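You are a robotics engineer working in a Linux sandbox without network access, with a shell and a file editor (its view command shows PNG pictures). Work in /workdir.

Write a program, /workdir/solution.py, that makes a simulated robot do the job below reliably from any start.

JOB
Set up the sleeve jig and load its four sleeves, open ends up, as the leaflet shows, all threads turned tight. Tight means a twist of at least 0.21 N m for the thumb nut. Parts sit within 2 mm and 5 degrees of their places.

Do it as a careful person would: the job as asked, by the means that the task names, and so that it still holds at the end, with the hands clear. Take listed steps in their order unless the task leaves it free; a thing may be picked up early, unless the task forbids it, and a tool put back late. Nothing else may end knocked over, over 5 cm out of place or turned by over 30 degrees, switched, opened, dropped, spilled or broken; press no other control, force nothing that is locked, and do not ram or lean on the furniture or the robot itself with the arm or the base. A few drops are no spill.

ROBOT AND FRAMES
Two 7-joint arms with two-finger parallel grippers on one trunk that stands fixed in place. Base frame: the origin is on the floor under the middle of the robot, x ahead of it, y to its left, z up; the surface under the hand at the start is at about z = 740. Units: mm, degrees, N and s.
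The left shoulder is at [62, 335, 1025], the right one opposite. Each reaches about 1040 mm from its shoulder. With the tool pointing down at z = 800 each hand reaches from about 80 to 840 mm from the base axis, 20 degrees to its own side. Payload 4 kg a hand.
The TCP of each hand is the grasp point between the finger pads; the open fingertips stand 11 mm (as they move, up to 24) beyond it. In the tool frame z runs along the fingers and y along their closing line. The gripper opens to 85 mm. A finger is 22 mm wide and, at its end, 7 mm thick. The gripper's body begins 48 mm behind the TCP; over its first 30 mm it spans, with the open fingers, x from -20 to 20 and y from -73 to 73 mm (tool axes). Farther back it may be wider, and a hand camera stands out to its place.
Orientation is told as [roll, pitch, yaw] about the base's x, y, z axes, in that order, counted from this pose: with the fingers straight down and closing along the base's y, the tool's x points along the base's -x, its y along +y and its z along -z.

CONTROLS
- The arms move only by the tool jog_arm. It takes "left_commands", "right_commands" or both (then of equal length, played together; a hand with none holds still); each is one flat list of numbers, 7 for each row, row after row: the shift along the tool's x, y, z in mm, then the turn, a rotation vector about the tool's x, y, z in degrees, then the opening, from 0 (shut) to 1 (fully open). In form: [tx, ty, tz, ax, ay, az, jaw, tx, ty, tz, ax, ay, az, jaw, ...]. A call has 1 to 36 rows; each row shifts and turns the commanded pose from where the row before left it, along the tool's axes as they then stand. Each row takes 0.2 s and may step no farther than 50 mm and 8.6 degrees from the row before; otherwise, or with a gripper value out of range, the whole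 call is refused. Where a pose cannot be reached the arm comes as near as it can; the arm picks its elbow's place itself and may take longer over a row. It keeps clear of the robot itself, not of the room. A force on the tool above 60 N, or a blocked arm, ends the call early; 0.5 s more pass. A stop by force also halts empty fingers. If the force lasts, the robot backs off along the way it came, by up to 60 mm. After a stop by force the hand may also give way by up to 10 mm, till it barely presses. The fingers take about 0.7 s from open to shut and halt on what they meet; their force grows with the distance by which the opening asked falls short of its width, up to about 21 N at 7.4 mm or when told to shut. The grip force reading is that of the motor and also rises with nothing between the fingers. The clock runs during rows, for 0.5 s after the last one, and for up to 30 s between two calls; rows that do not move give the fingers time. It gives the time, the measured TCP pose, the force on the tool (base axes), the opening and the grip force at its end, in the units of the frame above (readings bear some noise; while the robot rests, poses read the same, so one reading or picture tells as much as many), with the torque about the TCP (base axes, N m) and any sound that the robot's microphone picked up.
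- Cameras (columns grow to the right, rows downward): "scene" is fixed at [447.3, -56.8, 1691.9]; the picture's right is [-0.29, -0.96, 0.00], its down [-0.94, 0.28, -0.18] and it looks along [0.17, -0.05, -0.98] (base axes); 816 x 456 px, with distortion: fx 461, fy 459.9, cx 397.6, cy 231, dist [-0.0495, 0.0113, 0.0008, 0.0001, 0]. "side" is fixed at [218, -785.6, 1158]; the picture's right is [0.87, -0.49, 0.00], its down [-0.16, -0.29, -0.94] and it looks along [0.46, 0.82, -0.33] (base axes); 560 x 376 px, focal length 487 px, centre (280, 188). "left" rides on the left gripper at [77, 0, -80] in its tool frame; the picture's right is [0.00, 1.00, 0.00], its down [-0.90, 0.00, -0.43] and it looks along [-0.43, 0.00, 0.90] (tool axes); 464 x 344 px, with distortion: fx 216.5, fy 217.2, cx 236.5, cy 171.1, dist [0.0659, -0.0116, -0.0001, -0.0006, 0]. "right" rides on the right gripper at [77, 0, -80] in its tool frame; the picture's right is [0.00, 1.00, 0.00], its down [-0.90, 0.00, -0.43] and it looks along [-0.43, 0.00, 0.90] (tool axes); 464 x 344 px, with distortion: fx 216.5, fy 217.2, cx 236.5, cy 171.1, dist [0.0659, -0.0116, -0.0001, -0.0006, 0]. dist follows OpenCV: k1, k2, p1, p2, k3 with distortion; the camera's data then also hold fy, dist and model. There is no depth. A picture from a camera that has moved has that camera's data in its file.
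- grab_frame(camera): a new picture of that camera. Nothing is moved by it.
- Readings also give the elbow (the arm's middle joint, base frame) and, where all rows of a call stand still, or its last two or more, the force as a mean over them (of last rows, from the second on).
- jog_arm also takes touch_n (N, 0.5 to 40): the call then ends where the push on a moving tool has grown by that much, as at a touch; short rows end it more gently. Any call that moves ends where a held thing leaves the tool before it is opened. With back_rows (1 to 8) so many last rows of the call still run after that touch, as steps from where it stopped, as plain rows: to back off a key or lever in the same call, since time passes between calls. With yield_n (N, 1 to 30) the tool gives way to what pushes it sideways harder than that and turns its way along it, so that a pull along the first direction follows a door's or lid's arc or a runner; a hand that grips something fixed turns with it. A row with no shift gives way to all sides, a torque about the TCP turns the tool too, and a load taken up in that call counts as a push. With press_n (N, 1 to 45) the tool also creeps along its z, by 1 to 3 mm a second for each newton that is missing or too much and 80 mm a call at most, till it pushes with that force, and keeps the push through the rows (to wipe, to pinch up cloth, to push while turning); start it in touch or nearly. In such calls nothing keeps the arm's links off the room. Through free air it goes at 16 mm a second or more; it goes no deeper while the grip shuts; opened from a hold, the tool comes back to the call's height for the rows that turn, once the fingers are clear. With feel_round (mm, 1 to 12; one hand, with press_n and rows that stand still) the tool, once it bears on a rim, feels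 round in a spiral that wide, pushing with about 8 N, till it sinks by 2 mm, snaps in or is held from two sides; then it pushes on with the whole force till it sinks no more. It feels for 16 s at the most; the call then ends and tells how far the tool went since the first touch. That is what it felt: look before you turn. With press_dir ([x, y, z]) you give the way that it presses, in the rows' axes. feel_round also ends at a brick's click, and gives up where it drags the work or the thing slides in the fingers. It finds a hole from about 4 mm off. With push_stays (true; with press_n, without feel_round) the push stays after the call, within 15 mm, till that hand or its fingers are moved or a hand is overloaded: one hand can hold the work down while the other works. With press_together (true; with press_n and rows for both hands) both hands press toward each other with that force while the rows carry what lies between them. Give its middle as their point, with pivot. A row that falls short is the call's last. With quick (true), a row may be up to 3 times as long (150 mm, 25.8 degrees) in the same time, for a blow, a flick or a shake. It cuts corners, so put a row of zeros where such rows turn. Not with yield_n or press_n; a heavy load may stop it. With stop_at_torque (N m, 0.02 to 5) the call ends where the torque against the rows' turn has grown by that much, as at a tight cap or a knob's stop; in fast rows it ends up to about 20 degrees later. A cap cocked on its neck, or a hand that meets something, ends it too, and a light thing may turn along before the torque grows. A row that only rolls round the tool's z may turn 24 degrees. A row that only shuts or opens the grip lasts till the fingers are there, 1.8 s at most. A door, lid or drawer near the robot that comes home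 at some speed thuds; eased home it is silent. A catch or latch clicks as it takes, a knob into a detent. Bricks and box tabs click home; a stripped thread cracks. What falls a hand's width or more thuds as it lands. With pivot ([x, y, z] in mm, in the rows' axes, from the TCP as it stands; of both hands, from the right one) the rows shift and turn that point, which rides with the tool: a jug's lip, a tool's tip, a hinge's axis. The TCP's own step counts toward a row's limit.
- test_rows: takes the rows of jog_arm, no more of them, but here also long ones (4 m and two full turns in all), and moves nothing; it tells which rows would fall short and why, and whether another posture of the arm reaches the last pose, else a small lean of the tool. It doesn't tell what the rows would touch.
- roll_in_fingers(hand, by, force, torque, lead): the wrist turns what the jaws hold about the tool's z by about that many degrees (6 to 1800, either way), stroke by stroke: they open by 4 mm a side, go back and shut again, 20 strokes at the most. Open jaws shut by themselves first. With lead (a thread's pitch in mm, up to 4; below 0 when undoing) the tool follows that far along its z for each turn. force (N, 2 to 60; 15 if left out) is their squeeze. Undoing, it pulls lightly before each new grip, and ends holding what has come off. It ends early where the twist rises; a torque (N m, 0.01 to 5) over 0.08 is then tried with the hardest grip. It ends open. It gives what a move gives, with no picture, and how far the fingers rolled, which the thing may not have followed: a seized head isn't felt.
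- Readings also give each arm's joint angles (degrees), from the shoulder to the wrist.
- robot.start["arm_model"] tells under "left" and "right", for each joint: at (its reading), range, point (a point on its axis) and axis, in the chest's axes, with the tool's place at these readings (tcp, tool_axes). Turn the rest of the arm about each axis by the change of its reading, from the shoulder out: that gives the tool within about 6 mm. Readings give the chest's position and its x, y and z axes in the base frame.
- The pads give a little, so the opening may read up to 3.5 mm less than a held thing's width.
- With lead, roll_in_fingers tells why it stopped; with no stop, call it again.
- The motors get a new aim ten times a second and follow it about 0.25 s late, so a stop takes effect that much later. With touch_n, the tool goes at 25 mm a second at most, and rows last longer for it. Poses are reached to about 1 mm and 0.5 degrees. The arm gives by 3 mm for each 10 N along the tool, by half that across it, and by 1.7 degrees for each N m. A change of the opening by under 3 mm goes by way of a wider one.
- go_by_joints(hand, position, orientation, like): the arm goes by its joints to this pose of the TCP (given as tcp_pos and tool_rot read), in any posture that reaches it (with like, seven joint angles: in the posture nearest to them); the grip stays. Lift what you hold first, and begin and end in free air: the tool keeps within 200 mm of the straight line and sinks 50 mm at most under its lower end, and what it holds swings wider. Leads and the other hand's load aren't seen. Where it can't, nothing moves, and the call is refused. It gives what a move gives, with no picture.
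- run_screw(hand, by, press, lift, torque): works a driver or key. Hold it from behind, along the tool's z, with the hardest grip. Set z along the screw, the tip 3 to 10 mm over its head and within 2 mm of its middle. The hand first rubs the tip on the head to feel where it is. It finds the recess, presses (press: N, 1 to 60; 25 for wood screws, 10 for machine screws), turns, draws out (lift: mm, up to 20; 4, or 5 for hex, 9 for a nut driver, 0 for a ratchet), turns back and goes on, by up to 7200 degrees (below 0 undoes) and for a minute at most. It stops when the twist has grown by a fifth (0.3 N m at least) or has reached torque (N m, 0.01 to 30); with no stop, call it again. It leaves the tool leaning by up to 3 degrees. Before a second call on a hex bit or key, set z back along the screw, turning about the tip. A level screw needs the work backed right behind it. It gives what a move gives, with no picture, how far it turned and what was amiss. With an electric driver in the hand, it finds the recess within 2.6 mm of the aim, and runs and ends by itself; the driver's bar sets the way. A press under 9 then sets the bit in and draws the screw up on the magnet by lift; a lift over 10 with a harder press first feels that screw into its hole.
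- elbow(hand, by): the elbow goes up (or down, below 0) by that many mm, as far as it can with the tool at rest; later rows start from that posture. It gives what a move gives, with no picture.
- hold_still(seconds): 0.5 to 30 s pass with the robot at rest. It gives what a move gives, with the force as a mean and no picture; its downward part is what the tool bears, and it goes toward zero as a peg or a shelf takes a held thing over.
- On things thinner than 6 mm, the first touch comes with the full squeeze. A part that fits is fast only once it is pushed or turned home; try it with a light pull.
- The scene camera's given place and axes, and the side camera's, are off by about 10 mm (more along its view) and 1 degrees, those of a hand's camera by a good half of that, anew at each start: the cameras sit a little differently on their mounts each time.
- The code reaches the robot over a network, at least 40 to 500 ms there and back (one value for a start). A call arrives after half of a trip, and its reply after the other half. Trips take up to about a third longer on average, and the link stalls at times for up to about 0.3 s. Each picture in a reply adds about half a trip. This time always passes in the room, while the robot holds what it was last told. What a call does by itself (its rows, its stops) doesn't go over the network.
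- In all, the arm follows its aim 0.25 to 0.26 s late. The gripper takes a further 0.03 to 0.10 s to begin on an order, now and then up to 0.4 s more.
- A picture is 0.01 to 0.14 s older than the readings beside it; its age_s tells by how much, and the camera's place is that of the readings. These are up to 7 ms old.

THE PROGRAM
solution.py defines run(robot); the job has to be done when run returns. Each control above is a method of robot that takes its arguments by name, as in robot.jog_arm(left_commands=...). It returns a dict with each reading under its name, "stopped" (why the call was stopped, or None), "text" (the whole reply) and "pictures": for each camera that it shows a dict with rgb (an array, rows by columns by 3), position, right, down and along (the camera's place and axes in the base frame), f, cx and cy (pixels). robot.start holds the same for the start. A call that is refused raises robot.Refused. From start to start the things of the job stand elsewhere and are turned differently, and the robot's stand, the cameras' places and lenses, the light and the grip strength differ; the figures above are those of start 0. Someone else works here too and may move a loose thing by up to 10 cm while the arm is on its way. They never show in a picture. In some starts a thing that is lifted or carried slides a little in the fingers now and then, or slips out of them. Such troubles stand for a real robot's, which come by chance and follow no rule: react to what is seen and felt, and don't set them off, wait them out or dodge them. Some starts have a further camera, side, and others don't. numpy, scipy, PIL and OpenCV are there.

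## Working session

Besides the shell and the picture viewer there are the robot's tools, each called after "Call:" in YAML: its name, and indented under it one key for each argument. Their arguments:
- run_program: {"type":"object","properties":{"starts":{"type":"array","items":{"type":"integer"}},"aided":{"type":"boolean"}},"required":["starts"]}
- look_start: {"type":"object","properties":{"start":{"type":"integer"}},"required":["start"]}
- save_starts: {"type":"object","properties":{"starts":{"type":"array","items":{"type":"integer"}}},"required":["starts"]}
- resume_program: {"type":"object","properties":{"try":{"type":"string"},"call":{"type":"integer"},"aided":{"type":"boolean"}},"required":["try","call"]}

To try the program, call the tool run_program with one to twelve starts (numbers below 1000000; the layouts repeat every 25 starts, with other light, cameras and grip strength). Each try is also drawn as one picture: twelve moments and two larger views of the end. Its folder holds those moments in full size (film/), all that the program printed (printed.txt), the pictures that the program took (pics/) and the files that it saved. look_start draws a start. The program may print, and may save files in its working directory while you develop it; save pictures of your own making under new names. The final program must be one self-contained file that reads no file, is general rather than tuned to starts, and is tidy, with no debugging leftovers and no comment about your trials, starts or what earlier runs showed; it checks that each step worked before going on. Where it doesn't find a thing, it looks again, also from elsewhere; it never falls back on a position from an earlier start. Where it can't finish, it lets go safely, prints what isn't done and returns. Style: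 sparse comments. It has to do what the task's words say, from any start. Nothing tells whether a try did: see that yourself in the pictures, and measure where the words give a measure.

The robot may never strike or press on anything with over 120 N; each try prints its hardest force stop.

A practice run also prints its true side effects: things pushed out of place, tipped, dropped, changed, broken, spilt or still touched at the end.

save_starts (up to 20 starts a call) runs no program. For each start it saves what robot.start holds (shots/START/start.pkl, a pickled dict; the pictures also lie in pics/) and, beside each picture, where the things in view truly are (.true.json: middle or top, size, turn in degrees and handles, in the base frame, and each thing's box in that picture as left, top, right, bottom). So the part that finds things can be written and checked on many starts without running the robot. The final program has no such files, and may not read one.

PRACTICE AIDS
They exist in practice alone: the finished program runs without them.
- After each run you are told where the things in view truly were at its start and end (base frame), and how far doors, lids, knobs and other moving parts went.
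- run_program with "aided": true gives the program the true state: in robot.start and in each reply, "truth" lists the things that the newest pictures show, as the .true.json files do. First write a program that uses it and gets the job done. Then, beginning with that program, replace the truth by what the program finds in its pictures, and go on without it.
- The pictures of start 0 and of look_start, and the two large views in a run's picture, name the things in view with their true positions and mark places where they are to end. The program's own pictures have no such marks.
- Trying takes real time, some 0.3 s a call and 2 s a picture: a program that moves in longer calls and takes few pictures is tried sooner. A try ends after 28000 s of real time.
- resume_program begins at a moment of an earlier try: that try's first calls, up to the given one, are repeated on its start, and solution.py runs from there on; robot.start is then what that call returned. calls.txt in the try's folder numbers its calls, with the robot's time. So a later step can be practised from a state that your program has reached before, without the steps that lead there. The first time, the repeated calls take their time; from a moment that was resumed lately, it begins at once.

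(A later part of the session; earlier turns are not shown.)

```bash
cd /workdir && sed -n 1,330p dev/p5_job.py
```

```text
class Workplace:
    """What is known of the bench, and how the hands move and look about on it."""

    def __init__(self, robot):
        self.hands = self.right, self.left = Hand(robot, "right"), Hand(robot, "left")
        self.jig = self.holder = self.leaflet = self.chart = None
        self.fixed, self.loose = [], []
        self.upset = False
        self.steps = [[Slot(NESTS[colour], y, POCKET_FLOOR, 0, 0, 38) for y, colour, _ in STATIONS],
                      [Slot(BRIDGE, 0, POST_SHOULDER, STUD_TOP, 0, 28)],
                      [Slot(NUT, y, BRIDGE_TOP, STUD_TOP, BRIDGE_TOP, 4) for y in POSTS],
                      [Slot(SLEEVES[metal], y, NEST_FLOOR, BRIDGE_TOP, BRIDGE_TOP, 50) for y, _, metal in STATIONS]]
        self.slots = sum(self.steps, [])

    @property
    def bench(self):
        return self.jig.pos[2] + BENCH

    def things(self):
        return self.loose + [slot.thing for slot in self.slots if slot.thing]

    def solids(self, but=None):
        return self.fixed + [thing for thing in self.things() if thing is not but]

    def missing(self, kind):
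        return sum(slot.kind is kind for slot in self.slots) > sum(thing.kind is kind for thing in self.things())

    def route(self, hand, goal):
        """The lowest way to the goal that keeps the hand and its load clear of everything."""
        start, solids = hand.aim, self.solids()
        if not solids:
            return [goal]
        cloud = hand_cloud(round(max(hand.jaw, hand.opening)))
        if hand.load:
            cloud = np.vstack([cloud, hand.load.pose(hand.load.kind.surface)])

        def room(pose):
            return gaps(pose(cloud), solids, 20.0).min()
        ends = [(pose.pos, room(pose)) for pose in (start, goal)]

        def shortfall(pose):
            return min([11.0 if hand.load else 16.0] + [gap - 1.5 + 0.1 * norm(pose.pos - end) for end, gap in ends]) - room(pose)
        best = (np.inf, None)
        for back, rise, swerve in itertools.product((0, 90), (0, 15, 35, 55, 90, 140), (0, -85, 85) if hand.load else (0,)):
            first, last = (pose + (max(start.pos[2], goal.pos[2]) + rise - pose.pos[2]) * Z + -back * X for pose in (start, goal))
            via = [start, *map(hand.within_reach, (first, last + swerve * X, last)), goal]
            goals = [pose for before, pose in zip(via, via[1:-1]) if min(norm(pose.pos - p.pos) for p in (before, goal)) > 3]
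            for goals in [[goal]] * (best[1] is None) + [goals + [goal]]:
                worst = -np.inf
                for pose in hand.course(goals, 16):
                    worst = max(worst, shortfall(pose)) if worst < best[0] else worst
                best = min(best, (worst, goals), key=lambda option: option[0])
                if best[0] <= 0:
                    return goals
        if best[0] > 9:
            raise Setback("there is no clear way for the hand")
        return best[1]

    def park(self, hand):
        rest = Pose([330, 430 * hand.side, 1000], tool_rot(90 * hand.side))
        if not hand.parked and not hand.cramped:
            with reported():
                hand.move(*self.route(hand, rest))
        if hand.cramped:
            with reported():
                hand.move(*self.route(hand, hand.within_reach(Pose(rest.pos, hand.aim.rot))))
            if hand.pose.pos[2] > rest.pos[2] - 60:
                with reported():
                    hand.untangle(rest)
        hand.parked = norm(hand.pose.pos - rest.pos) < 60
        if not hand.parked:
            raise Setback(f"the {hand.name} hand could not be drawn back")

    def travel(self, hand, goal):
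        self.park(self.left if hand is self.right else self.right)
        if hand.cramped and not hand.load:
            self.park(hand)
        hand.parked = False
        hand.move(*self.route(hand, goal))

    def look_from(self, hand, pose):
        self.travel(hand, hand.within_reach(pose))
        return hand.look()

    def look_down(self, hand, place, yaw=90):
        hand.jaw = 85.0
        return self.look_from(hand, Pose(place, tool_rot(hand.side * yaw)))

    def stances(self, hand, point, directions):
        """(direction, tool pose) for those directions from which the camera gets a clear, close look at the point."""
        solids = [solid for solid in self.solids() if solid.distance(point) > 0]
        for direction in directions:
            for distance in (135, 170, 210, 260):
                tool = hand.peering(point, direction, distance)
                if hand.reaches(tool) and gaps(tool(hand_cloud(85)), self.solids(), 20.0).min() > 14:
                    if not hidden(point + 12 * direction, tool(hand.eye), solids):
                        yield direction, tool
                    break

    def look_round(self, point, count):
        """Close views of the point from sides that are well apart, with the hand that took them."""
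        directions = [turn(yaw * Z) @ turn(slope * Y) @ Z for slope in (48, 26) for yaw in range(0, 360, 30)]
        options = {hand: list(self.stances(hand, point, directions)) for hand in self.hands}
        hand = max(self.hands, key=lambda hand: len(options[hand]) - 5 * hand.parked)
        chosen = options[hand][:1]
        while len(chosen) < min(count, len(options[hand])):
            chosen.append(max(options[hand], key=lambda option: min(angle(option[0], other) for other, _ in chosen)))
        hand.jaw = 85.0
        tools = sorted((tool for _, tool in chosen), key=hand.winding, reverse=hand.winding(hand.aim) > 160)
        return hand, [self.look_from(hand, tool) for tool in tools]

    def find_jig(self):
        for place in ((560, -60, 1020), (560, -280, 1020), (520, 120, 1020), (420, -100, 1060), (640, -200, 1040)):
            view = self.look_down(self.right, place)
            self.jig = spot_jig(view, SURFACE - BENCH)
            if self.jig:
                self.lay_out(self.jig @ Pose(HOLDER), self.jig @ Pose([170, 0, BENCH]))
                return view
        raise Setback("the jig was not found")

    def lay_out(self, holder, leaflet_edge):
        self.holder, self.leaflet = holder, leaflet_solid(leaflet_edge)
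        self.fixed = fixtures(self.jig, holder) + [self.leaflet, leaflet_solid(self.jig @ Pose([170, -570, BENCH]))]

    def calibrate(self, hand, views, stances):
        for extra, needed in ((stances, 0.62), (((150, 20), (60, 25), (240, 15)), 0.45)):
            for winding, lean in extra:
                rot = hand.facing(self.jig.pos, winding, lean)
                views.append(self.look_from(hand, Pose(self.jig.pos - 125 * rot[:, 2], rot)))
            hand.mount, hand.jig, agreement = calibrate(views, self.jig, hand is self.left)
            _dbg('calibrated', hand.name, hand.mount, hand.jig.pos, bearing(hand.jig.rot[:, 0]), agreement)
            for view in views:
                view.remount(hand.mount)
            if agreement > needed:
                return
        raise Setback(f"the {hand.name} camera could not be calibrated on the jig")

    def get_bearings(self):
        right = [self.find_jig(), self.look_down(self.right, self.jig([-20, 170, 215]))]
        self.calibrate(self.right, right, ((200, 10), (110, 35), (20, 10), (20, 35)))
        self.jig = self.right.jig
        holder_view = self.look_down(self.right, self.jig(HOLDER) + 140 * Z)
        left = [self.look_down(self.left, self.jig([-20, 220, 215]))]
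        self.calibrate(self.left, left, ((200, 20), (110, 35), (25, 20)))
        views = right + left + [holder_view]
        self.chart = Chart(views, self.jig.pos, self.bench + 3)
        holder, support = fit_holder([holder_view], self.jig)
        edge = spot_leaflet(self.chart, self.jig)
        _dbg('holder', self.jig.local(holder.pos), support, 'leaflet', edge and self.jig.local(edge.pos))
        self.lay_out(holder, edge or self.jig @ Pose([170, 0, BENCH]))
        self.read_holder(holder_view)
        self.take_stock(views)

    def read_holder(self, view):
        for hole in HOLDER_HOLES:
            pose = self.holder @ Pose(hole + (HOLE_FLOOR + 32.5) * Z)
            kind = SLEEVES["copper" if filled([view], SLEEVES["copper"], pose) > 0.25 else "aluminium"]
            support = fit_near([view], kind, pose, 1)[1]
            _dbg('hole', kind.name, support, filled([view], SLEEVES["copper"], pose))
            if support > (0.38 if self.upset and kind.colour == "aluminium" else 0.25) and self.is_new(pose.pos, kind):
                self.loose.append(Thing(kind, pose))

    def is_new(self, place, kind):
        return self.missing(kind) and all(thing.distance(place) > 6 for thing in self.things() if thing.kind is kind)

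    def look_alikes(self, kind):
        """The hulls of known things that have about this part's colour."""
        alike = {"brass": ("brass", "copper"), "copper": ("copper", "brass", "red"), "aluminium": ("aluminium", "grey")}
        known = [thing for thing in self.things() if thing.kind.colour in alike.get(kind.colour, (kind.colour,))]
        return [solid.corners(2.5) for solid in known + (self.fixed[2:] if kind.colour == "aluminium" else [])]

    def suspects(self, view, kind):
        """Places at which the view shows an unaccounted patch of this part's colour."""
        for place, ground in sightings(view.without(self.look_alikes(kind)), kind, self.fixed):
            mat = max(view.share("bench", place + ring(radius, 0, 24)[:, :3]) for radius in (25, 45, 70))
            if ground not in (self.leaflet, self.fixed[2], self.fixed[-1]) and (mat > 0.3 or self.fixed[1].distance(place) < 110):
                yield place

    def notice(self, views):
        """Forgets loose things whose places show bare bench, and adds missing ones that stand on it."""
        for view, thing in itertools.product(views, self.loose):
            if thing.kind.width > 10 and view.share("bench", thing.pose(0.6 * thing.kind.surface)) > 0.75 and thing in self.loose:
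                _dbg('gone', thing.kind.name, thing.pose.pos)
                self.loose.remove(thing)
        kinds = [kind for kind in (*NESTS.values(), NUT) if self.missing(kind) and not self.upset]
        found = [(*fit_standing(view, kind, place, self.bench), kind, view.camera.pos) for view in views for kind in kinds
                 for place in self.suspects(view, kind)]
        for score, pose, kind, eye in sorted(found, key=lambda fit: -fit[0]):
            if score > 0.33 and self.is_new(pose.pos, kind) and not hidden(pose(kind.height / 2 * Z), eye, self.solids()):
                _dbg('noticed', kind.name, pose.pos, score)
                self.loose.append(Thing(kind, pose))

    def take_stock(self, views):
        self.notice(views)
        if self.missing(BRIDGE) and len(views) > 1:
            for score, pose in spot_bridge(views, self.jig, self.leaflet, self.upset and len(views) < 6):
                _dbg('bridge', pose.pos, turn_of(pose.rot), score, _truth(BRIDGE, pose))
                if score > 0.4:
                    self.loose.append(Thing(BRIDGE, pose))
                    break

    def inspect(self, kind, place):
        """Finds out from all round how a part rests near this place, and which is its open end."""
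        def clear(view, point):
            others = [thing for thing in self.things() if thing.kind.width == kind.width]
            return view.past(self.solids(), point).without(thing.corners(1.5) for thing in others)
        hand, views = self.look_round(place, 3)
        cleared = [clear(view, place) for view in views]
        score, pose = fit_round(cleared, kind, place, self.solids(), self.look_alikes(kind))
        if score < 0.18 and kind.colour == "aluminium" and len(views) > 1:
            score, pose = fit_by_edges(cleared, kind, place, self.solids())
        _dbg('inspected', kind.name, place, pose.pos, pose.axis, score, _truth(kind, pose))
        if score < 0.18:
            return
        if kind is not NUT:
            views = [clear(view, pose.pos) for view in views]
            for end in (pose, pose.turned(180 * X)):
                if end.axis[2] > -0.4 and abs(open_end_lead(views, kind, pose)) < 1.6:
                    face = end(kind.height / 2 * Z)
                    toward = [unit(turn(yaw * Z) @ end.axis + rise * Z) for rise in (0.55, 0.9) for yaw in (0, 25, -25)]
                    tools = [tool for _, tool in self.stances(hand, face, toward)]
                    for tool in sorted(tools, key=lambda tool: round(norm(tool(hand.eye) - face)))[:1]:
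                        views.append(clear(self.look_from(hand, tool), face))
            if open_end_lead(views, kind, pose) < 0:
                pose = pose.turned(180 * X)
        _dbg('rests', pose.pos, pose.axis, _truth(kind, pose))
        for slot in self.slots:
            if kind is slot.kind is NUT and not slot.thing and norm((self.jig.local(pose.pos) - slot.seat.pos) * [1, 1, 0.4]) < 5:
                slot.thing = Thing(kind, pose)
                return
        self.loose.append(Thing(kind, pose))

    def search_for(self, kind, hint):
        """Looks over the bench, beginning at the hint, until no part of this kind is missing."""
        lookouts = [(self.right, -20, 120, 90), (self.right, -20, -110, 90), (self.right, -120, -380, 60), (self.right, 30, -60, 180),
                    (self.right, -150, -60, 20), (self.right, 60, 60, 10), (self.right, 40, -280, 0), (self.left, -20, 200, 90),
                    (self.left, 30, 200, 170), (self.left, -150, 200, 20), (self.left, -20, 0, 90), (self.left, 60, 300, 10)]
        if hint is not None:
            x, y, _ = self.jig.local(hint)
            hand = min(self.hands, key=lambda hand: hand.parked)
            lookouts[:0] = [(hand, min(x, 60), y, 90), (hand, min(x, 60), y, 200)]
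        if kind in SLEEVES.values():
            self.read_holder(self.look_down(self.right, self.holder.pos + 140 * Z))
        views, tried = [], []
        for hand, x, y, yaw in lookouts:
            if not self.missing(kind):
                return
            views.append(self.look_down(hand, self.jig([x, y, 190]), yaw))
            self.take_stock(views)
            places = list(self.suspects(views[-1], kind))[:2] if kind is not BRIDGE else []
            if kind.colour == "aluminium" and len(views) in (2, 7):
                places += [self.holder.pos + 25 * Z] if len(views) == 2 else list(self.jig(grid([0], [-100, 0, 100], [20])))
            for place in places:
                if self.missing(kind) and all(norm(place - other) > 25 for other in tried):
                    tried.append(place)
                    self.inspect(kind, place)

    def examine(self, thing, view):
        """Corrects a loose thing's pose from a close view."""
        kind, needed = thing.kind, 0.3
        clear = view.past(self.solids(thing), thing.pose.pos)
        ground = put_down([thing.pose.pos], self.solids(thing))[0, 2]
        if kind is BRIDGE:
            poses = [thing.pose.nudged(np.r_[0, 0, 0, 0, 0, yaw]) for yaw in steps(6, 1.5)]
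            across = unit(cross(thing.pose.rot[:, 1], Z))
            _, pose = search([view], kind.outline, poses, grid(steps(15, 1.5), steps(108, 3)) @ [across, thing.pose.rot[:, 1]])
            pose, support = refine([view], kind.outline, pose, [3, 3, 0.7, 1, 1, 2], pose.rot)
        elif abs(thing.pose.axis[2]) > 0.99 and ground > lowest(kind, thing.pose) + 8:
            pose, support = refine([view], kind.outline, thing.pose, [0.5, 0.5, 0.2, 0.7, 0.7, 0], floor=ground)
            needed = 0.15
        else:
            pose, support = fit_near([clear], kind, thing.pose, 9)
        _dbg('examined', kind.name, pose.pos, pose.axis, support, filled([clear], kind, pose), _truth(kind, pose))
        if support < needed or filled([clear], kind, pose) < 0.2:
            self.loose.remove(thing)
            raise Setback(f"the {kind.name} is not as it was seen")
        thing.pose = pose
        self.notice([view])


class Job(Workplace):
    APPROACH = 65.0
    THREAD_LEAD = 1.25
    ROUNDS, ATTEMPTS = 3, 4

    def __init__(self, robot):
        super().__init__(robot)
        self.hint, self.failed_grips, self.awkward = None, [], []

    def ways_in(self, hand, slot, load, leeway=1.0):
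        """The tool poses in which the hand can seat its load."""
        if (slot.kind is NUT and abs(load.pose.pos[0]) > 2.2) or (slot.kind is BRIDGE and abs(load.pose.axis[1]) > 0.12):
            return []
        return [tool for tool in seatings(hand.jig @ slot.seat, load)
                if lean_of(tool) < leeway * slot.max_lean and lowest_fingertip(tool, 0) > hand.jig.pos[2] + slot.rim - 1
                and hand.reaches(tool + slot.depth * Z) and hand.reaches(tool + (slot.depth + 34) * Z)]

    def detour(self, hand, slot, load):
        """The cost of the setting down and gripping anew that this hold would call for."""
        if self.ways_in(hand, slot, load):
            return 0
        return 150 if slot.kind is BRIDGE else 150 + 2.4 * best_rest(load, -6.0) + 0.3 * best_rest(load, 0.0)

    def cheapest_grip(self, slot, options, limit=np.inf):
        """Of the (cost, thing, tool pose, width) options, the best within the limit: (hand, thing, tool pose, width, opening)."""
        best, detours = (limit, None), {}
        for (cost, thing, tool, span), hand in itertools.product(sorted(options, key=lambda option: option[0]), self.hands):
            if cost > best[0]:
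                break
            if not hand.reaches(tool):
                continue
            load = held(thing, tool, span)
            key = (hand.name, *np.round(load.pose.axis, 2), *np.round(load.pose.pos))
            if key not in detours:
                detours[key] = self.detour(hand, slot, load)
            cost += detours[key] + 12 * hand.parked + 0.04 * abs(hand.winding(tool) - hand.winding(hand.aim))
            cost += 0.01 * norm(tool.pos - hand.aim.pos) + sum(
                80 * (norm(tool.pos - other.pos) < 15 and norm(turn_of(tool.rot @ other.rot.T)) < 25) for other in self.failed_grips)
            for spare, extra in ((18, 0), (11, 12), (6, 30)):
                if cost + extra < best[0]:
                    opening = round(span + spare)
                    sweep = np.vstack([tool(hand_cloud(opening) - back * Z) for back in (0, 22, 44, self.APPROACH)])
                    total = cost + extra + crowding(sweep, self.solids(thing))
                    best = min(best, (total, (hand, thing, tool, span, opening)), key=lambda option: option[0])
        _dbg('cost', best[0]) if limit == np.inf else None
        return best[1]

    def plan_grip(self, slot):
```

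```bash
cd /workdir && sed -n 331,640p dev/p5_job.py; cat dev/wrap.py dev/inject.py dev/rec.py
```

```text
        options = []
        for thing in self.loose:
            if thing.kind is slot.kind:
                in_the_way = thing.kind in NESTS.values() and self.fixed[1].distance(flat(thing.pose.pos) + self.bench * Z) < 0.1
                urgency = 600 * in_the_way + 0.3 * self.jig.local(thing.pose.pos)[1]
                options += [(cost - urgency, thing, tool, span) for tool, span, cost in grasps(thing)]
        grip = self.cheapest_grip(slot, options)
        if grip is None:
            thing = next(thing for thing in self.loose if thing.kind is slot.kind)
            if any(norm(thing.pose.pos - place) < 8 for place in self.awkward):
                self.dislodge(thing)
            self.loose.remove(thing)
            self.awkward.append(thing.pose.pos)
            self.hint, self.upset = thing.pose.pos, True
            raise Setback(f"the {slot.kind.name} could not be gripped where it was")
        _dbg('grip plan', grip[0].name, grip[2].pos, *yaw_and_lean(grip[2].rot), grip[3:], 'slant', angle(held(*grip[1:4]).pose.axis, -Z))
        return grip

    def pick(self, slot):
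        for _ in range(3):
            hand, thing, tool, span, opening = self.plan_grip(slot)
            hand.jaw, before, self.hint = opening, thing.pose, thing.pose.pos
            self.failed_grips.append(tool)
            self.examine(thing, self.look_from(hand, tool + -self.APPROACH * tool.axis))
            self.failed_grips.pop()
            tool = thing.pose @ before.inverse() @ tool
            if norm(thing.pose.pos - before.pos) < 6 and crowding(tool(hand_cloud(opening)), self.solids(thing)) < np.inf:
                break
        else:
            raise Setback(f"the {slot.kind.name} keeps changing its place")
        self.failed_grips.append(tool)
        hand.move(tool + -32 * tool.axis)
        self.loose.remove(thing)
        if not hand.feel(tool, 5):
            hand.settle(tool, 0.9)
        elif norm(hand.pose.pos - tool.pos) > 3:
            raise Setback(f"the fingers met something beside the {slot.kind.name}")
        hand.shut()
        if not (6 < hand.opening < 35 if slot.kind is BRIDGE else -3.5 < hand.opening - span < 3):
            raise Setback(f"the fingers missed the {slot.kind.name}")
        self.failed_grips.pop()
        hand.load = held(thing, hand.pose, hand.opening)
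        hand.move(hand.aim + 40 * Z, step=12)
        return hand

    def roomiest(self, hand, tools, but=None):
        cloud = hand_cloud(round(hand.opening + 9))
        costs = [crowding(tool(cloud), self.solids(but)) + 0.05 * abs(hand.winding(tool) - hand.winding(hand.aim))
                 + 0.5 * lean_of(tool) + 0.1 * max(0, norm(hand.to_wrist(tool)) - 650) for tool in tools]
        return tools[np.argmin(costs)] if min(costs, default=np.inf) < np.inf else None

    def let_go(self, hand):
        hand.open(min(hand.opening + 9, 85))
        hand.move(hand.aim + 55 * unit(Z - hand.aim.axis), step=20)

    def clearings(self, kind):
        """Places on bare bench, the best for setting this part down first."""
        places = self.jig(grid(np.arange(-220, 61, 28), np.arange(-280, 400, 28), [BENCH]))
        area = (grid(steps(30, 10), steps(160, 20), [0]) if kind is BRIDGE
                else np.vstack([ring(radius, 0, 12)[:, :3] for radius in (12, 32, 52)]))
        room = [min(gaps(place + area + 5 * Z, self.solids()[1:], 45.0)) if self.chart.is_bare(place + area) else -np.inf
                for place in places]
        costs = 0.12 * norm(places - [500, 0, self.bench]) - room
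        return [places[i] for i in np.argsort(costs) if room[i] > -20]

    def set_aside(self, hand, slot):
        """Puts the held part on the bench, as nearly upright as this hold allows."""
        load, kind = hand.load, hand.load.kind
        hand.measure_load(15)
        tilt = best_rest(load, -6.0)

        def erectable(pose):
            thing = Thing(kind, pose)
            return self.cheapest_grip(slot, [(cost, thing, tool, span) for tool, span, cost in grasps(thing, (36, 42, 48))], 330)
        for place in self.clearings(kind)[:40]:
            spots = [resting(kind, place, tilt, yaw) for yaw in range(0, 360, 180 if kind is BRIDGE else 20 if tilt == 90 else 360)]
            tools = [(tool, self.bench + 1 - headroom(tool, hand.opening))
                     for spot in spots if tilt != 90 or erectable(spot) for tool in seatings(spot, load)]
            tool = self.roomiest(hand, [tool + max(lift, 0) * Z for tool, lift in tools if lift < 7.5 and hand.reaches(tool)])
            if tool:
                _dbg('set aside', tilt, place, *yaw_and_lean(tool.rot))
                self.travel(hand, tool + 22 * Z)
                hand.feel(tool + -4 * Z, 2.5, 3)
                pose = tool @ load.pose
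                self.let_go(hand)
                self.loose.append(Thing(kind, resting(kind, place, 0) if kind is BRIDGE else pose + (self.bench - lowest(kind, pose)) * Z))
                return
        raise Setback(f"there is no room to set the {kind.name} down")

    def dislodge(self, thing):
        """Sets the shut fingertips on a part that cannot be gripped and draws it into the open."""
        body, cloud = thing.pose(thing.kind.surface), hand_cloud(0)
        walls = [solid for solid in self.solids(thing) if solid.corners()[:, 2].max() > body[:, 2].min() + 4]
        top, best = flat(thing.pose.pos) + body[:, 2].max() * Z, (np.inf, None)
        for way in map(heading, range(0, 360, 20)):
            rooms = [gaps(body + step * way, walls, 25.0).min() for step in (0, 6, 15, 28, 45)]
            if min(rooms) < min(rooms[0], 0) - 1:
                continue
            for hand, yaw, lean, offset in itertools.product(self.hands, range(0, 360, 45), (0, 25), (-3, 3, 9)):
                rot = tool_rot(bearing(way) + yaw, lean * cross(Z, way))
                tool = gripping(top + offset * way, rot[:, 1], rot[:, 2], 0, top[2])
                cost = lean + 2 * abs(offset + 3) + 12 * hand.parked - 2 * sum(rooms)
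                if cost < best[0] and hand.reaches(tool) and hand.reaches(tool + 45 * way):
                    cost += crowding(np.vstack([tool(cloud) + step for step in (20 * Z, 0, 20 * way, 45 * way)]), self.solids(thing))
                    best = min(best, (cost, (hand, tool, way)), key=lambda option: option[0])
        if best[1]:
            hand, tool, way = best[1]
            _dbg('dislodge', hand.name, tool.pos, *yaw_and_lean(tool.rot), way, best[0])
            hand.shut()
            self.travel(hand, tool + 25 * Z)
            hand.feel(tool + -3 * Z, 2, 3)
            hand.move(hand.aim + -1.2 * Z)
            hand.feel(hand.aim + 45 * way, 14)
            hand.move(hand.aim + 40 * Z, step=20)

    def sight(self, hand, slot):
        """Measures the held part and its seat on the way down; returns the tool pose that joins them."""
        before = hand.load.pose
        view = hand.measure_load(-20)
        covers = [thing.corners(1) for thing in [Thing(slot.kind, hand.pose @ hand.load.pose)] + self.things()
                  if thing.pose.pos[2] > self.jig.pos[2] + 10]
        jig, agreement = refine([view.without(covers)], jig_outline, hand.jig, [0.7, 0.7, 0.1, 0, 0, 0.1])
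        seat = (jig if agreement > 0.4 else hand.jig) @ slot.seat
        _dbg('held', slot.kind.name, hand.load.pose.pos - before.pos, turn_of(hand.load.pose.rot @ before.rot.T),
             _truth(slot.kind, hand.pose @ hand.load.pose), 'jig', jig.pos - hand.jig.pos, bearing(jig.rot[:, 0]), agreement)
        tool = nearest_seating(seat, hand.load, hand.aim)
        blocked = crowding(tool(hand_cloud(round(hand.opening))) + 2 * Z, self.solids()) == np.inf
        if blocked or not self.ways_in(hand, slot, hand.load, 1.12):
            raise Setback(f"the {slot.kind.name} has slid too far in the fingers")
        return tool

    def push_down(self, hand, slot, tool):
        """Lowers the part until it bears; True if it has then gone most of the way in."""
        gap, slack = np.inf, slot.depth + 1 if slot.kind is NUT else 2.0
        for force in (5, 9, 12, 12):
            hand.feel(hand.aim + (tool.pos[2] - 5 - hand.aim.pos[2]) * Z, force, 3)
            before, gap = gap, hand.pose.pos[2] - tool.pos[2]
            _dbg('gap', gap, hand.force)
            if gap < slack or gap > before - 0.5:
                break
        return gap < max(slack, slot.depth / 3)

    def seat(self, hand, slot, tool):
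        self.travel(hand, tool + (slot.depth + 34) * Z)
        for attempt in range(3):
            tool = self.sight(hand, slot)
            above = tool + (slot.depth + 3) * Z
            hand.move(above)
            hand.settle(above)
            if self.push_down(hand, slot, tool):
                return
            if slot.kind is BRIDGE or attempt:
                hand.wiggle(1.0 + 0.4 * attempt) if slot.kind is BRIDGE else hand.feel_for_hole(4)
                if self.push_down(hand, slot, tool):
                    return
            hand.move(hand.aim + (above.pos[2] + 31 - hand.aim.pos[2]) * Z, step=8)
        raise Setback(f"the {slot} does not go in")

    def holds_square(self, hand):
        """Whether the fingers hold a nut on its stud so that they can follow it all the way down."""
        return 6 < lowest_fingertip(hand.pose, hand.opening) - hand.jig.pos[2] - BRIDGE_TOP < 12 and lean_of(hand.pose) < 2.5

    def take_hold_on_stud(self, slot):
        """Grips a thumb nut that already sits on its stud."""
        load = Thing(NUT, Pose([0, 0, tip_length(NUT.width) + 0.5], TOOL_DOWN))
        for hand in sorted(self.hands, key=lambda hand: hand.parked):
            tool = self.roomiest(hand, self.ways_in(hand, slot, load), slot.thing)
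            if tool:
                hand.jaw = NUT.width + 16
                self.travel(hand, tool + 30 * Z)
                hand.feel(tool, 5)
                hand.settle(tool)
                return hand
        raise Setback(f"the {slot} is out of reach")

    def tighten(self, hand, slot):
        for _ in range(6):
            rolled = hand.screw(self.THREAD_LEAD, 0.32)
            hand.shut()
            if abs(hand.opening - NUT.width) > 4:
                self.lose_track(slot)
                raise Setback("the thumb nut has left its stud")
            tight = hand.resists(0.26)
            _dbg('rolled', rolled, hand.pose.pos, tight, hand.torque * 100)
            if tight:
                return
        self.lose_track(slot)
        raise Setback("the thumb nut does not get tight")

    def judge(self, hand, slot, views):
        """Whether the views show the part in its seat, and how open its upper end looks."""
        kind, seat, rim = slot.kind, hand.jig @ slot.seat, hand.jig.pos[2] + slot.rim - 1
        top = seat((kind.height / 2 - 3) * Z)
        views = [view.past(self.solids(slot.thing), top) for view in views] if kind is not BRIDGE else views
        _, pose = search(views, kind.outline, [seat], grid([0], [0], np.arange(-9, 25)), rim)
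        play = 1.2 if kind in SLEEVES.values() else 0.4
        pose, support = refine(views, kind.outline, pose, [play, play, 3, play, play, 0.1], floor=rim)
        shown = pose(0.8 * kind.surface)
        colour = max(view.share(kind.colour, shown[shown[:, 2] > rim + 2]) for view in views)
        opening = openness(views, kind, pose) if kind not in (BRIDGE, NUT) else 1.0
        _dbg('seated?', slot, pose.pos - seat.pos, support, colour, 'open', opening, _truth(kind, pose))
        return support > 0.3 and colour > 0.3 and norm(pose.pos - seat.pos) < (5 if kind in SLEEVES.values() else 2.5), opening

    def lose_track(self, slot):
        slot.thing, self.hint, self.upset = None, self.jig(slot.seat.pos), True

    def confirm(self, hand, slot):
        """Books the slot as done if the part is seen in it, from here or else from round about."""
        seat = self.jig @ slot.seat
        slot.thing = Thing(slot.kind, seat)
        seated, opening = self.judge(hand, slot, [hand.look()])
        if not seated or opening < 0.4:
            hand, views = self.look_round(seat(slot.kind.height / 2 * Z), 3)
            seated, opening = self.judge(hand, slot, views) if views else (seated, opening)
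        if not seated:
            self.lose_track(slot)
            raise Setback(f"the {slot.kind.name} is not seated")
        if opening < 0:
            slot.thing = None
            self.loose.append(Thing(slot.kind, seat.turned(180 * X)))
            raise Setback(f"the {slot.kind.name} is upside down")
        slot.done = True

    def fill(self, slot):
        """One go at a slot: it is filled, or a part for it is put down better placed."""
        if not slot.thing and self.missing(slot.kind):
            self.search_for(slot.kind, self.hint)
        if slot.thing:
            hand = self.take_hold_on_stud(slot) if slot.kind is NUT else min(self.hands, key=lambda hand: hand.parked)
        else:
            if not any(thing.kind is slot.kind for thing in self.loose):
                raise Setback(f"no {slot.kind.name} was found")
            hand = self.pick(slot)
            tool = self.roomiest(hand, self.ways_in(hand, slot, hand.load))
            if tool is None:
                return self.set_aside(hand, slot)
            self.seat(hand, slot, tool)
            slot.thing = Thing(slot.kind, self.jig @ slot.seat)
            if slot.kind is NUT and not self.holds_square(hand):
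                self.let_go(hand)
                hand = self.take_hold_on_stud(slot)
        if slot.kind is NUT:
            self.tighten(hand, slot)
        if hand.jaw == 0:
            self.let_go(hand)
        self.confirm(hand, slot)

    def recover(self, slot):
        """Leaves both hands empty and in free air."""
        for hand in self.hands:
            if hand.load:
                with reported():
                    hand.move(hand.aim + 20 * Z, step=10)
                    self.set_aside(hand, slot)
            if hand.load:
                with reported():
                    hand.feel(hand.aim + (self.bench - hand.aim.pos[2]) * Z, 3)
                hand.lost, hand.load = hand.load or hand.lost, None
            if hand.lost:
                self.hint, self.upset, hand.lost = (self.hint + hand.pose.pos) / 2, True, None
                if slot.kind is not NUT and norm(flat(hand.pose.pos - self.jig(slot.seat.pos))) < 30:
                    slot.thing = Thing(slot.kind, self.jig @ slot.seat)
            if hand.pose.pos[2] < self.bench + 140:
                with reported():
                    hand.open(hand.jaw or min(hand.opening + 8, 85))
                    hand.move(hand.within_reach(hand.aim + 50 * unit(Z - hand.aim.axis)), step=20)

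    def work_on(self, step):
        """Fills the slots of one step of the leaflet, coming back to those that did not work."""
        for _, slot, _ in itertools.product(range(self.ROUNDS), step, range(self.ATTEMPTS)):
            try:
                if not slot.done:
                    _dbg('-----', slot)
                    self.fill(slot)
            except Setback as setback:
                print(f"{slot}: {setback}")
                self.recover(slot)
        if not all(slot.done for slot in step):
            raise Setback("This step could not be finished.")

    def finish(self):
        for hand in self.hands:
            with reported():
                self.park(hand)
        undone = [str(slot) for slot in self.slots if not slot.done]
        print("Not done: " + "; ".join(undone) if undone else "The jig is set up and loaded.")


def run(robot):
    job = Job(robot)
    with reported():
        job.get_bearings()
        for step in job.steps:
            job.work_on(step)
    job.finish()


# ---- development wrapper ----
import pickle as _pk, time as _tm, traceback as _tb
np.set_printoptions(precision=1, suppress=True, linewidth=200)
class _Rec:
    def __init__(s, robot):
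        s._r = robot; s.start = robot.start; s.Refused = robot.Refused; s.log = [('start', {}, s._strip(robot.start))]; s.n = 0
        s.f = open('calls.log', 'w'); s.truth = None
    def _strip(s, rep):
        return {k: ({c: {a: b for a, b in p.items() if a != 'rgb'} for c, p in v.items()} if k == 'pictures' else v) for k, v in rep.items()}
    def __getattr__(s, name):
        def call(**k):
            rep = getattr(s._r, name)(**k); s.n += 1
            s.log.append((name, k, s._strip(rep)))
            h = k.get('hand') or k.get('camera') or ('left' if 'left_commands' in k else 'right')
            ex = {a: (b[:110] if isinstance(b, str) else b) for a, b in rep.items() if not a.startswith(('left_', 'right_', 'chest', 'stopped in', 'stops so')) and a not in ('text', 'pictures', 'truth', 'clock', 'taken') and b is not None and 'joints allow' not in a}
            o = {a: b for a, b in k.items() if 'commands' not in a and a not in ('hand', 'camera')}
            if h + '_tcp_pos' in rep:
                g = lambda a: str(rep[h + '_' + a]).replace(',', '')
                print(s.n, rep['clock'], h[0], name[:4], o or '', g('tcp_pos'), g('tool_rot'), 'F', g('wrist_force'), 'Tz', rep[h + '_ft_torque'][2], 'o', g('opening'), 'j7', rep[h + '_joint angles'][6], ex or '', file=s.f, flush=True)
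            else:
                print(s.n, h[0], name, ex or '', file=s.f, flush=True)
            if 'truth' in rep: s.truth = rep['truth']
            return rep
        return call
_real_run = run
def run(robot):
    global _REC
    _REC = r = _Rec(robot); t = _tm.time()
    try: _real_run(r)
    finally:
        _pk.dump(r.log, open('log.pkl', 'wb')); print('real time', round(_tm.time() - t), 'cpu', round(_tm.process_time()))
def _dbg(*a):
    print(f'[{_REC.n} {_REC.clock():.0f}]', *[round(float(x), 2) if isinstance(x, float) else x for x in a], flush=True)
def _truth(kind, pose):
    t = _REC.truth
    if not t: return ''
    t = [q for q in (t['things'] if isinstance(t, dict) else t) if q['name'] == kind.name]
    if not t: return 'truth: none'
    q = min(t, key=lambda q: norm(q['centre'] - pose.pos))
    return f"truth-est {np.array(q['centre']) - pose.pos} tilt {q['tilt']} yaw {q['yaw']}"
_Rec.clock = lambda s: next(r['clock'] for _, _, r in s.log[::-1] if 'clock' in r)


# ---- development: deliberate drops ----
import random as _rnd
_P = dict(nest=0.35, bridge=0.4, nut=0.5, sleeve=0.6); _MAX = dict(nest=2, bridge=1, nut=2, sleeve=3); _NOSCREW = True
_count = dict.fromkeys(_P, 0); _play = Hand.play; _R = None
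def _dropping_play(self, poses, **options):
    global _R
    _R = _R or _rnd.Random(int(sum(self.robot.start['left_tcp_pos']) * 10) + _SEED)
    key = self.load and self.load.kind.name.split()[-1]
    if key and not options and norm(flat(poses[-1].pos - self.aim.pos)) > 60 and _count[key] < _MAX[key] and _R.random() < _P[key]:
        _count[key] += 1
        far = [i for i, p in enumerate(poses) if norm(flat(p.pos - self.aim.pos)) > 20 and norm(flat(p.pos - poses[-1].pos)) > 10]
        r = _R.choice(far); batch = (poses[:r + 5] + [poses[-1]] * 5)[:r + 5][:36]
        rows = self.rows(batch); c = rows[self.name + '_commands']
        for i in range(r, min(r + 3, len(batch))): c[7 * i + 6] = (self.opening + 10) / 85
        self.call('jog_arm', **rows); self.lose_aim(); self.play([self.aim]) if False else None
        _dbg('*** DROPPED', self.load.kind.name, 'near', batch[r].pos)
        self.lost, self.load = self.load, None
        raise Setback('dropped on purpose')
    return _play(self, poses, **options)
Hand.play = _dropping_play
_SEED = 0
if _NOSCREW:
    Job.tighten = lambda self, hand, slot: None
    _seated = Job.judge
    Job.judge = lambda self, hand, slot, views: (True, 1) if slot.kind is NUT else _seated(self, hand, slot, views)

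def _work_on(self, step):
    for slot in step:
        for _ in range(8):
            try:
                if not slot.done:
                    _dbg('-----', slot)
                    self.fill(slot)
            except Setback as setback:
                print(f"{slot}: {setback}")
                self.recover(slot)
                if 'was found' in str(setback): break
Job.work_on = _work_on
import sys,re; sys.path.insert(0,'/workdir/dev')
from off import *
g=code('p1_core.py','p2_vision.py','p3_hand.py','p4_world.py','p4b_find.py','p4c_round.py'); globals().update({k:v for k,v in g.items() if k[0]!='_'})
g['_dbg']=lambda *a:None
K={k.name:k for k in (*NESTS.values(),*SLEEVES.values(),NUT,BRIDGE)}
def mounts(run):
    M={}
    for l in open(f'/workdir/runs/{run}/printed.txt'):
        m=re.search(r'calibrated (\w+) \[(.*?)\]',l)
        if m: M[m[1]]=np.array(m[2].split(),float)
    return M
def view(run,n,F={}):
    if run not in F: F[run]=frames(run,g)
    fr,log=F[run]; f=[f for f in fr if f[0]==n][0]
    return View(f[2],mounts(run)[f[1]],f[3],f[4]),log[n][2]
def crop(v,im,p,sc,r=60):
    u=v.project(p).astype(int); u=np.clip(u,r,v.size-r)
    return im[(u[1]-r)*sc:(u[1]+r)*sc,(u[0]-r)*sc:(u[0]+r)*sc]

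def tr(rep,name,near):
    t=rep.get('truth')
    if not t: return None
    t=t['things'] if isinstance(t,dict) else t
    t=[q for q in t if q['name']==name]
    return min(t,key=lambda q:norm(q['centre']-np.array(near))) if t else None
def scene(run,name):
    L=open(f'/workdir/runs/{run}/printed.txt').read()
    m=re.search(r'calibrated right \[.*?\] \[(.*?)\] (\S+)',L); jig=Pose(np.array(m[1].split(),float),turn(float(m[2])*Z))
    h=np.array(re.search(r'holder \[(.*?)\]',L)[1].split(),float); holder=jig@Pose(h)
    S=fixtures(jig,holder)
    if 'sleeve' in name or 'nut' in name: S.append(Thing(BRIDGE,jig@Pose([0,0,29])))
    return jig,holder,S
def last_views(run,n,count=3):
    fr,_=frames(run,g) if run not in view.__defaults__[0] else view.__defaults__[0][run]
    ns=[f[0] for f in fr if f[0]<=n][-count:]
    return [view(run,k)[0] for k in ns],view(run,ns[-1])[1]
```

```bash
cd /workdir && cp -r dev /tmp/dev_v5 && cat dev/off.py; for f in t69 t70 t71 t72 t73 t74; do echo "=== $f"; cat /tmp/$f.py; done; cat /tmp/r65.sh; cat /tmp/t65.py
```

```text
import sys,glob,pickle,cv2,numpy as np,time
def code(*names):
    g={'__name__':'sol'}
    exec(compile(''.join(open('/workdir/dev/'+n).read() for n in names),'sol','exec'),g); return g
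np.set_printoptions(precision=2,suppress=True,linewidth=200)
def frames(run,g):
    """[(call number, hand, picture, tool pose, opening)] and the log"""
    log=pickle.load(open(f'/workdir/runs/{run}/log.pkl','rb'))
    files=[f for f in sorted(glob.glob(f'/workdir/runs/{run}/pics/*.png'),key=lambda f:int(f.split('/')[-1].split('_')[0])) if not f.split('/')[-1].startswith('000_')]
    out=[]; last=log[0][2]
    for n,(name,k,rep) in enumerate(log):
        if 'left_tcp_pos' in rep: last=rep
        if name=='grab_frame':
            h=k['camera']; pic=dict(rep['pictures'][h]); f=files[len(out)]; pic['rgb']=cv2.imread(f)[:,:,::-1].copy(); pic['file']=f
            if h not in('left','right'): out.append((n,h,pic,None,None)); continue
            rot=g['Rotation'].from_euler('xyz',last[h+'_tool_rot'],degrees=True).as_matrix()@g['TOOL_DOWN']
            out.append((n,h,pic,g['Pose'](last[h+'_tcp_pos'],rot),last[h+'_opening']))
    return out,log
def things(log,upto=None):
    T={}
    for name,k,rep in log[:upto]:
        t=rep.get('truth')
        if t:
            for q in (t['things'] if isinstance(t,dict) else t): T[q['name'],tuple(q['centre'])]=q
    return list(T.values())
def show(v,items=(),sc=2,mask=False):
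    im=cv2.resize(np.clip(v.raw[:,:,::-1],0,255).astype(np.uint8),None,fx=sc,fy=sc,interpolation=cv2.INTER_CUBIC)
    if mask:
        cs,_=cv2.findContours(cv2.resize(v.free.astype(np.uint8),im.shape[1::-1],interpolation=0),cv2.RETR_LIST,cv2.CHAIN_APPROX_NONE); cv2.drawContours(im,cs,-1,(0,255,255),1)
    for o,p in items:
        for u in v.trace(o,p)[1]: cv2.circle(im,(int(round((u[0]+.5)*sc-.5)),int(round((u[1]+.5)*sc-.5))),1 if sc>2 else 0,(255,0,255),-1)
    return im
def colours(v):
    im=np.zeros(v.raw.shape,np.uint8)
    for k,c in dict(bench=(0,90,0),grey=(200,200,200),brass=(0,255,255),copper=(0,120,255),red=(0,0,255),blue=(255,0,0)).items(): im[v.colours[k]]=c
    return im
def tile(ims,cols,out='/tmp/m.png'):
    h=max(i.shape[0] for i in ims); w=max(i.shape[1] for i in ims)
    W=np.zeros((h*((len(ims)+cols-1)//cols),w*cols,3),np.uint8)
    for k,i in enumerate(ims): W[h*(k//cols):h*(k//cols)+i.shape[0],w*(k%cols):w*(k%cols)+i.shape[1]]=i
    cv2.imwrite(out,W)
=== t69
exec(open('/workdir/dev/rec.py').read())
C=pickle.load(open('/tmp/cal.pkl','rb'))
def model(q):
    za,zb,xc,h=q; P=[]
    for s in (1,-1):
        P+=[segment((11,s*(h+1),za),(11,s*(h+5.5),za),5),segment((8,s*h,zb),(-7,s*h,zb),8),segment((xc,s*h,4),(xc,s*h,-26),10)]
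    return np.vstack(P)
V={}
for key,c in C.items():
    V[key]=[View(pic,c['mount'],Pose(*tool),o) for pic,tool,o in c['frames']]
    for v in V[key]: v.free=np.ones_like(v.free); v.colours=v.field=v.light=None
q=np.array([8.5,9,-11,42.5])
for it in range(2):
    D=[]
    for key,vs in V.items():
        M=model(q); R=[]
        for v in vs:
            pts,px,nm=v.trace(lambda e:M,v.tool); e,f=v.nearest_edges(px,nm,5); R.append(np.where(f,((e-px)*nm).sum(1),np.nan))
        r=np.nanmedian(R,0); D.append((key,vs[0],px+nm*r[:,None],nm,r))
    def err(q): return np.concatenate([np.nan_to_num(((v.project(v.tool(model(q)[:,:3]))-e)*nm).sum(1)) for _,v,e,nm,_ in D]+[[5*(q[3]-42.5)]])
    q=least_squares(err,q,loss='soft_l1').x; print(q)
for key,v,e,nm,r in D: print(key,np.array([np.nanmean(x) for x in np.split(r,[5,13,23,28,36])]),np.array([np.nanstd(x) for x in np.split(r,[5,13,23,28,36])]).max().round(2))
=== t70
exec(open('/workdir/dev/rec.py').read())
g["FW"]=float(sys.argv[2]); C=pickle.load(open("/tmp/cal.pkl","rb")); part=int(sys.argv[1]); out={}
for run in sorted({k[0] for k in C})[part::2]:
    jig=None
    for h in ('right','left'):
        c=C[run,h]; V=[View(pic,np.zeros(6),Pose(*tool),o) for pic,tool,o in c['frames']]
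        if h=='right': jig=spot_jig(V[0],785) or Pose(c['jig'])
        m,j,a=calibrate(V,jig,h=='left')
        if h=='right': jig=j
        true=np.r_[np.round((c['jig'][:2]-[5,30])/50)*50+[5,30],785]
        r=[]
        for v in V:
            pts,e,nm,_=matches(v.with_fingers(),fingertip_outline,v.tool,2); r.append(((v.project(v.tool(pts))-e)*nm).sum(1))
        print(run,h[0],'dm',m-c['mount'],'jig old',c['jig']-true,c['yaw'],'new',j.pos-true,round(bearing(j.rot[:,0]),2),round(a,2),'fing',round(np.median(np.abs(np.concatenate(r))),2),flush=True)
        out[run,h]=(m,j.pos,j.rot)
pickle.dump(out,open(f'/tmp/newcal{part}.pkl','wb'))
=== t71
import re,numpy as np
np.set_printoptions(precision=2,suppress=True)
for h in 'lr':
    R=[]
    for l in open('/tmp/a1.txt').readlines()+open('/tmp/a2.txt').readlines():
        if l.split()[1]==h:
            a=re.findall(r'\[(.*?)\]',l); t=l.split()
            R.append(np.r_[np.array(a[1].split(),float),float(re.search(r'\] (\S+) new',l)[1]),np.array(a[2].split(),float),float(t[-4]),float(t[-3]),float(t[-1])])
    R=np.array(R); print(h,'old rms',np.sqrt((R[:,:4]**2).mean(0)),'new',np.sqrt((R[:,4:8]**2).mean(0)),'max yaw',np.abs(R[:,7]).max(),'agree min',R[:,8].min(),'fing',R[:,9].mean().round(2),R[:,9].max())
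=== t72
"""examine + held offsets, old against new mounts"""
exec(open('/workdir/dev/rec.py').read())
N={**pickle.load(open('/tmp/newcal0.pkl','rb')),**pickle.load(open('/tmp/newcal1.pkl','rb'))}
cases=[]; E={'left':[],'right':[]}
for run in sys.argv[2:]:
  fr,log=frames(run,g); last=None; first=False
  def pose_of(rep,h): return Pose(rep[h+'_tcp_pos'],Rotation.from_euler('xyz',rep[h+'_tool_rot'],degrees=True).as_matrix()@TOOL_DOWN)
  for l in open(f'/workdir/runs/{run}/printed.txt'):
    m=re.match(r'\[(\d+) \d+\] examined (.*?) \[(.*?)\] \[(.*?)\].*?tilt (\d+) yaw (\S+)',l)
    if m: last=m; first=True
    m=re.match(r'\[(\d+) \d+\] held (.*?) \[',l)
    if not m or not first or last[2]!=m[2]: continue
    first=False
    n,name=int(m[1]),m[2]; k=K[name]; V,rep=last_views(run,n,2); h=log[n][1]['camera']
    q=tr(rep,name,V[1].tool.pos)
    shut=next(i for i in range(int(last[1]),n) if h+'_commands' in log[i][1] and log[i][1][h+'_commands'][6]==0)
    ax=unit(np.array(last[4].split(),float)); p=Pose(np.array(last[3].split(),float),frame_along(ax))
    if k is BRIDGE: p=Pose(p.pos,turn((float(last[6])+90)*Z))
    ev=view(run,int(last[1]))[0]; px=ev.project(p.pos); ev.remount(N[run,h][0])
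    if 'sleeve' not in name: p=Pose(ev.on_level(px,p.pos[2]+785-scene(run,'x')[0].pos[2]),p.rot)
    tool=pose_of(log[shut][2],h); load=held(Thing(k,p),tool,log[shut][2][h+'_opening'])
    if k.width>20 and k is not BRIDGE and q and abs(q['centre'][2]-V[1].tool(load.pose.pos)[2])<3:
        row=[]
        for mount,ld in ((mounts(run)[h],held(Thing(k,Pose(np.array(last[3].split(),float),p.rot)),tool,20)),(N[run,h][0],load)):
            for v in V: v.remount(mount)
            W=[v.on_tool() for v in V]; side=unit(cross(Y,ld.pose.pos-W[0].camera.pos))
            _,f=search(W,k.outline,[ld.pose],grid(steps(4,.5),steps(4,.5))@np.array([side,Y]))
            row+=[(f.pos-ld.pose.pos)@side,f.pos[1]]
        E[h].append(row)
    for v in V: v.remount(N[run,h][0]); v.colours=None; v.light=None
    cases.append((run,n,name,[dict(v.__dict__,stated=(v.stated.pos,v.stated.rot),camera=(v.camera.pos,v.camera.rot),tool=(v.tool.pos,v.tool.rot)) for v in V],(load.pose.pos,load.pose.rot),q))
  view.__defaults__[0].clear()
pickle.dump(cases,open(sys.argv[1],'wb'))
for h,e in E.items(): e=np.array(e); print(h,len(e),'mean',e.mean(0),'sd',e.std(0),'max',np.abs(e).max(0))
=== t73
exec(open('/workdir/dev/rec.py').read())
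C=pickle.load(open('/tmp/cal.pkl','rb')); N={**pickle.load(open('/tmp/newcal0.pkl','rb')),**pickle.load(open('/tmp/newcal1.pkl','rb'))}
ims=[]
for key in sorted(C):
    c=C[key]; R=[]
    for pic,tool,o in c['frames']:
        v=View(pic,N[key][0],Pose(*tool),o).with_fingers()
        pts,px,nm=v.trace(fingertip_outline,v.tool); e,f=v.nearest_edges(px,nm,5); R.append(np.where(f,((e-px)*nm).sum(1),np.nan))
        if key in [('014_start38','left'),('014_start36','left')]:
            im=show(v,[(fingertip_outline,v.tool)],sc=3); ims.append(np.hstack([im[190*3:290*3,100*3:170*3],im[190*3:290*3,300*3:370*3]]))
    R=np.array(R)
    if key[1]=='left': print(key,np.array([np.nanmedian(x) for x in np.split(R,[5,10,18,26,36],axis=1)]))
    if key in [('014_start38','left'),('014_start36','left')]:
        for r in R: print('     ',np.array([np.nanmedian(x) for x in np.split(r,[5,10,18,26,36])]))
tile(ims,4)
=== t74
exec(open('/workdir/dev/rec.py').read())
for run in sys.argv[1:]:
    log=pickle.load(open(f'/workdir/runs/{run}/log.pkl','rb')); D={'left':[],'right':[]}
    for name,k,rep in log:
        if 'left_tcp_pos' in rep: last=rep
        if name=='grab_frame':
            h=k['camera']; p=rep['pictures'][h]
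            tool=Pose(last[h+'_tcp_pos'],Rotation.from_euler('xyz',last[h+'_tool_rot'],degrees=True).as_matrix()@TOOL_DOWN)
            D[h].append((tool,Pose(p['position'],np.c_[p['right'],p['down'],p['along']]),[a for a in rep if 'tcp' in a]))
    L=open(f'/workdir/runs/{run}/printed.txt').read()
    for h,d in D.items():
        A=np.vstack([np.c_[t.rot,np.eye(3)] for t,c,_ in d]); b=np.concatenate([c.pos-t.pos for t,c,_ in d])
        x=np.linalg.lstsq(A,b,rcond=None)[0]; r=(A@x-b).reshape(-1,3)
        rel=[turn_of((t.rot.T@c.rot)@(d[0][0].rot.T@d[0][1].rot).T) for t,c,_ in d]
        j=np.array(re.findall(r'calibrated %s \[.*?\] \[(.*?)\]'%h,L)[-1].split(),float); true=np.r_[np.round((j[:2]-[5,30])/50)*50+[5,30],785]
        print(run,h,len(d),'eye',x[:3],'base offset',x[3:],'resid sd',r.std(0),'rot sd',np.std(rel,0),'jig err',j-true)
python3 /tmp/t65.py 0 /tmp/held*.pkl & python3 /tmp/t65.py 1 /tmp/held*.pkl; wait
python3 - <<'F'
import pickle
a,b=(pickle.load(open(f'/tmp/stat{i}.pkl','rb')) for i in (0,1))
for name in ('nest','bridge','nut','sleeve'): print(name,[f"{k[1:]}: {sum(a[k]+b.get(k,[]))}/{len(a[k]+b.get(k,[]))}" for k in a if k[0]==name])
F
exec(open('/workdir/dev/rec.py').read())
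out=[]
g['_dbg']=lambda *a:out.append(a)
C=sum((pickle.load(open(f,'rb')) for f in sys.argv[2:]),[]); part=int(sys.argv[1])
def mk(d):
    v=View.__new__(View); v.__dict__.update(d)
    for a in ('stated','camera','tool'): setattr(v,a,Pose(*d[a]))
    return v
stat={}
for run,n,name,V,lp,q in C[part::2]:
    k=K[name]; V=[mk(d) for d in V]; prior=Pose(*lp); tool=V[1].tool
    if q is None: continue
    off=np.array(q['centre'])-tool(prior.pos); real=norm(off)>4 or (k is not BRIDGE and abs(q['tilt']-angle((tool@prior).axis,Z))>3)
    pads=Pose([0,0,14]); down=unit(tool.rot.T@-Z*[1,0,1]); res=[]
    for slide,tilt in ((0,0),(5,0),(8,4),(4,-6),(0,8))[:1 if real else 9]:
        before=pads.turned(-tilt*Y)@pads.inverse()@(prior+-slide*down)
        p=fit_held(V,Thing(k,before)); foot=lambda p:p(-k.height/2*Z)
        e=(tool.rot@(foot(p)-foot(prior))); a=norm(turn_of(p.rot@prior.rot.T))
        bad=norm(e[:2])>2 or abs(e[2])>4.5 or a>3.5
        if not real: stat.setdefault((name.split()[-1],slide,tilt),[]).append(bad)
        if real or (bad and slide==tilt==0): print('REAL' if real else 'FALSE',run,n,name,'true off',off,q['tilt'],'got',tool.rot@(p.pos-prior.pos),round(a,1),np.array(out[-1][1:4:2]))
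pickle.dump(stat,open(f'/tmp/stat{part}.pkl','wb'))
```

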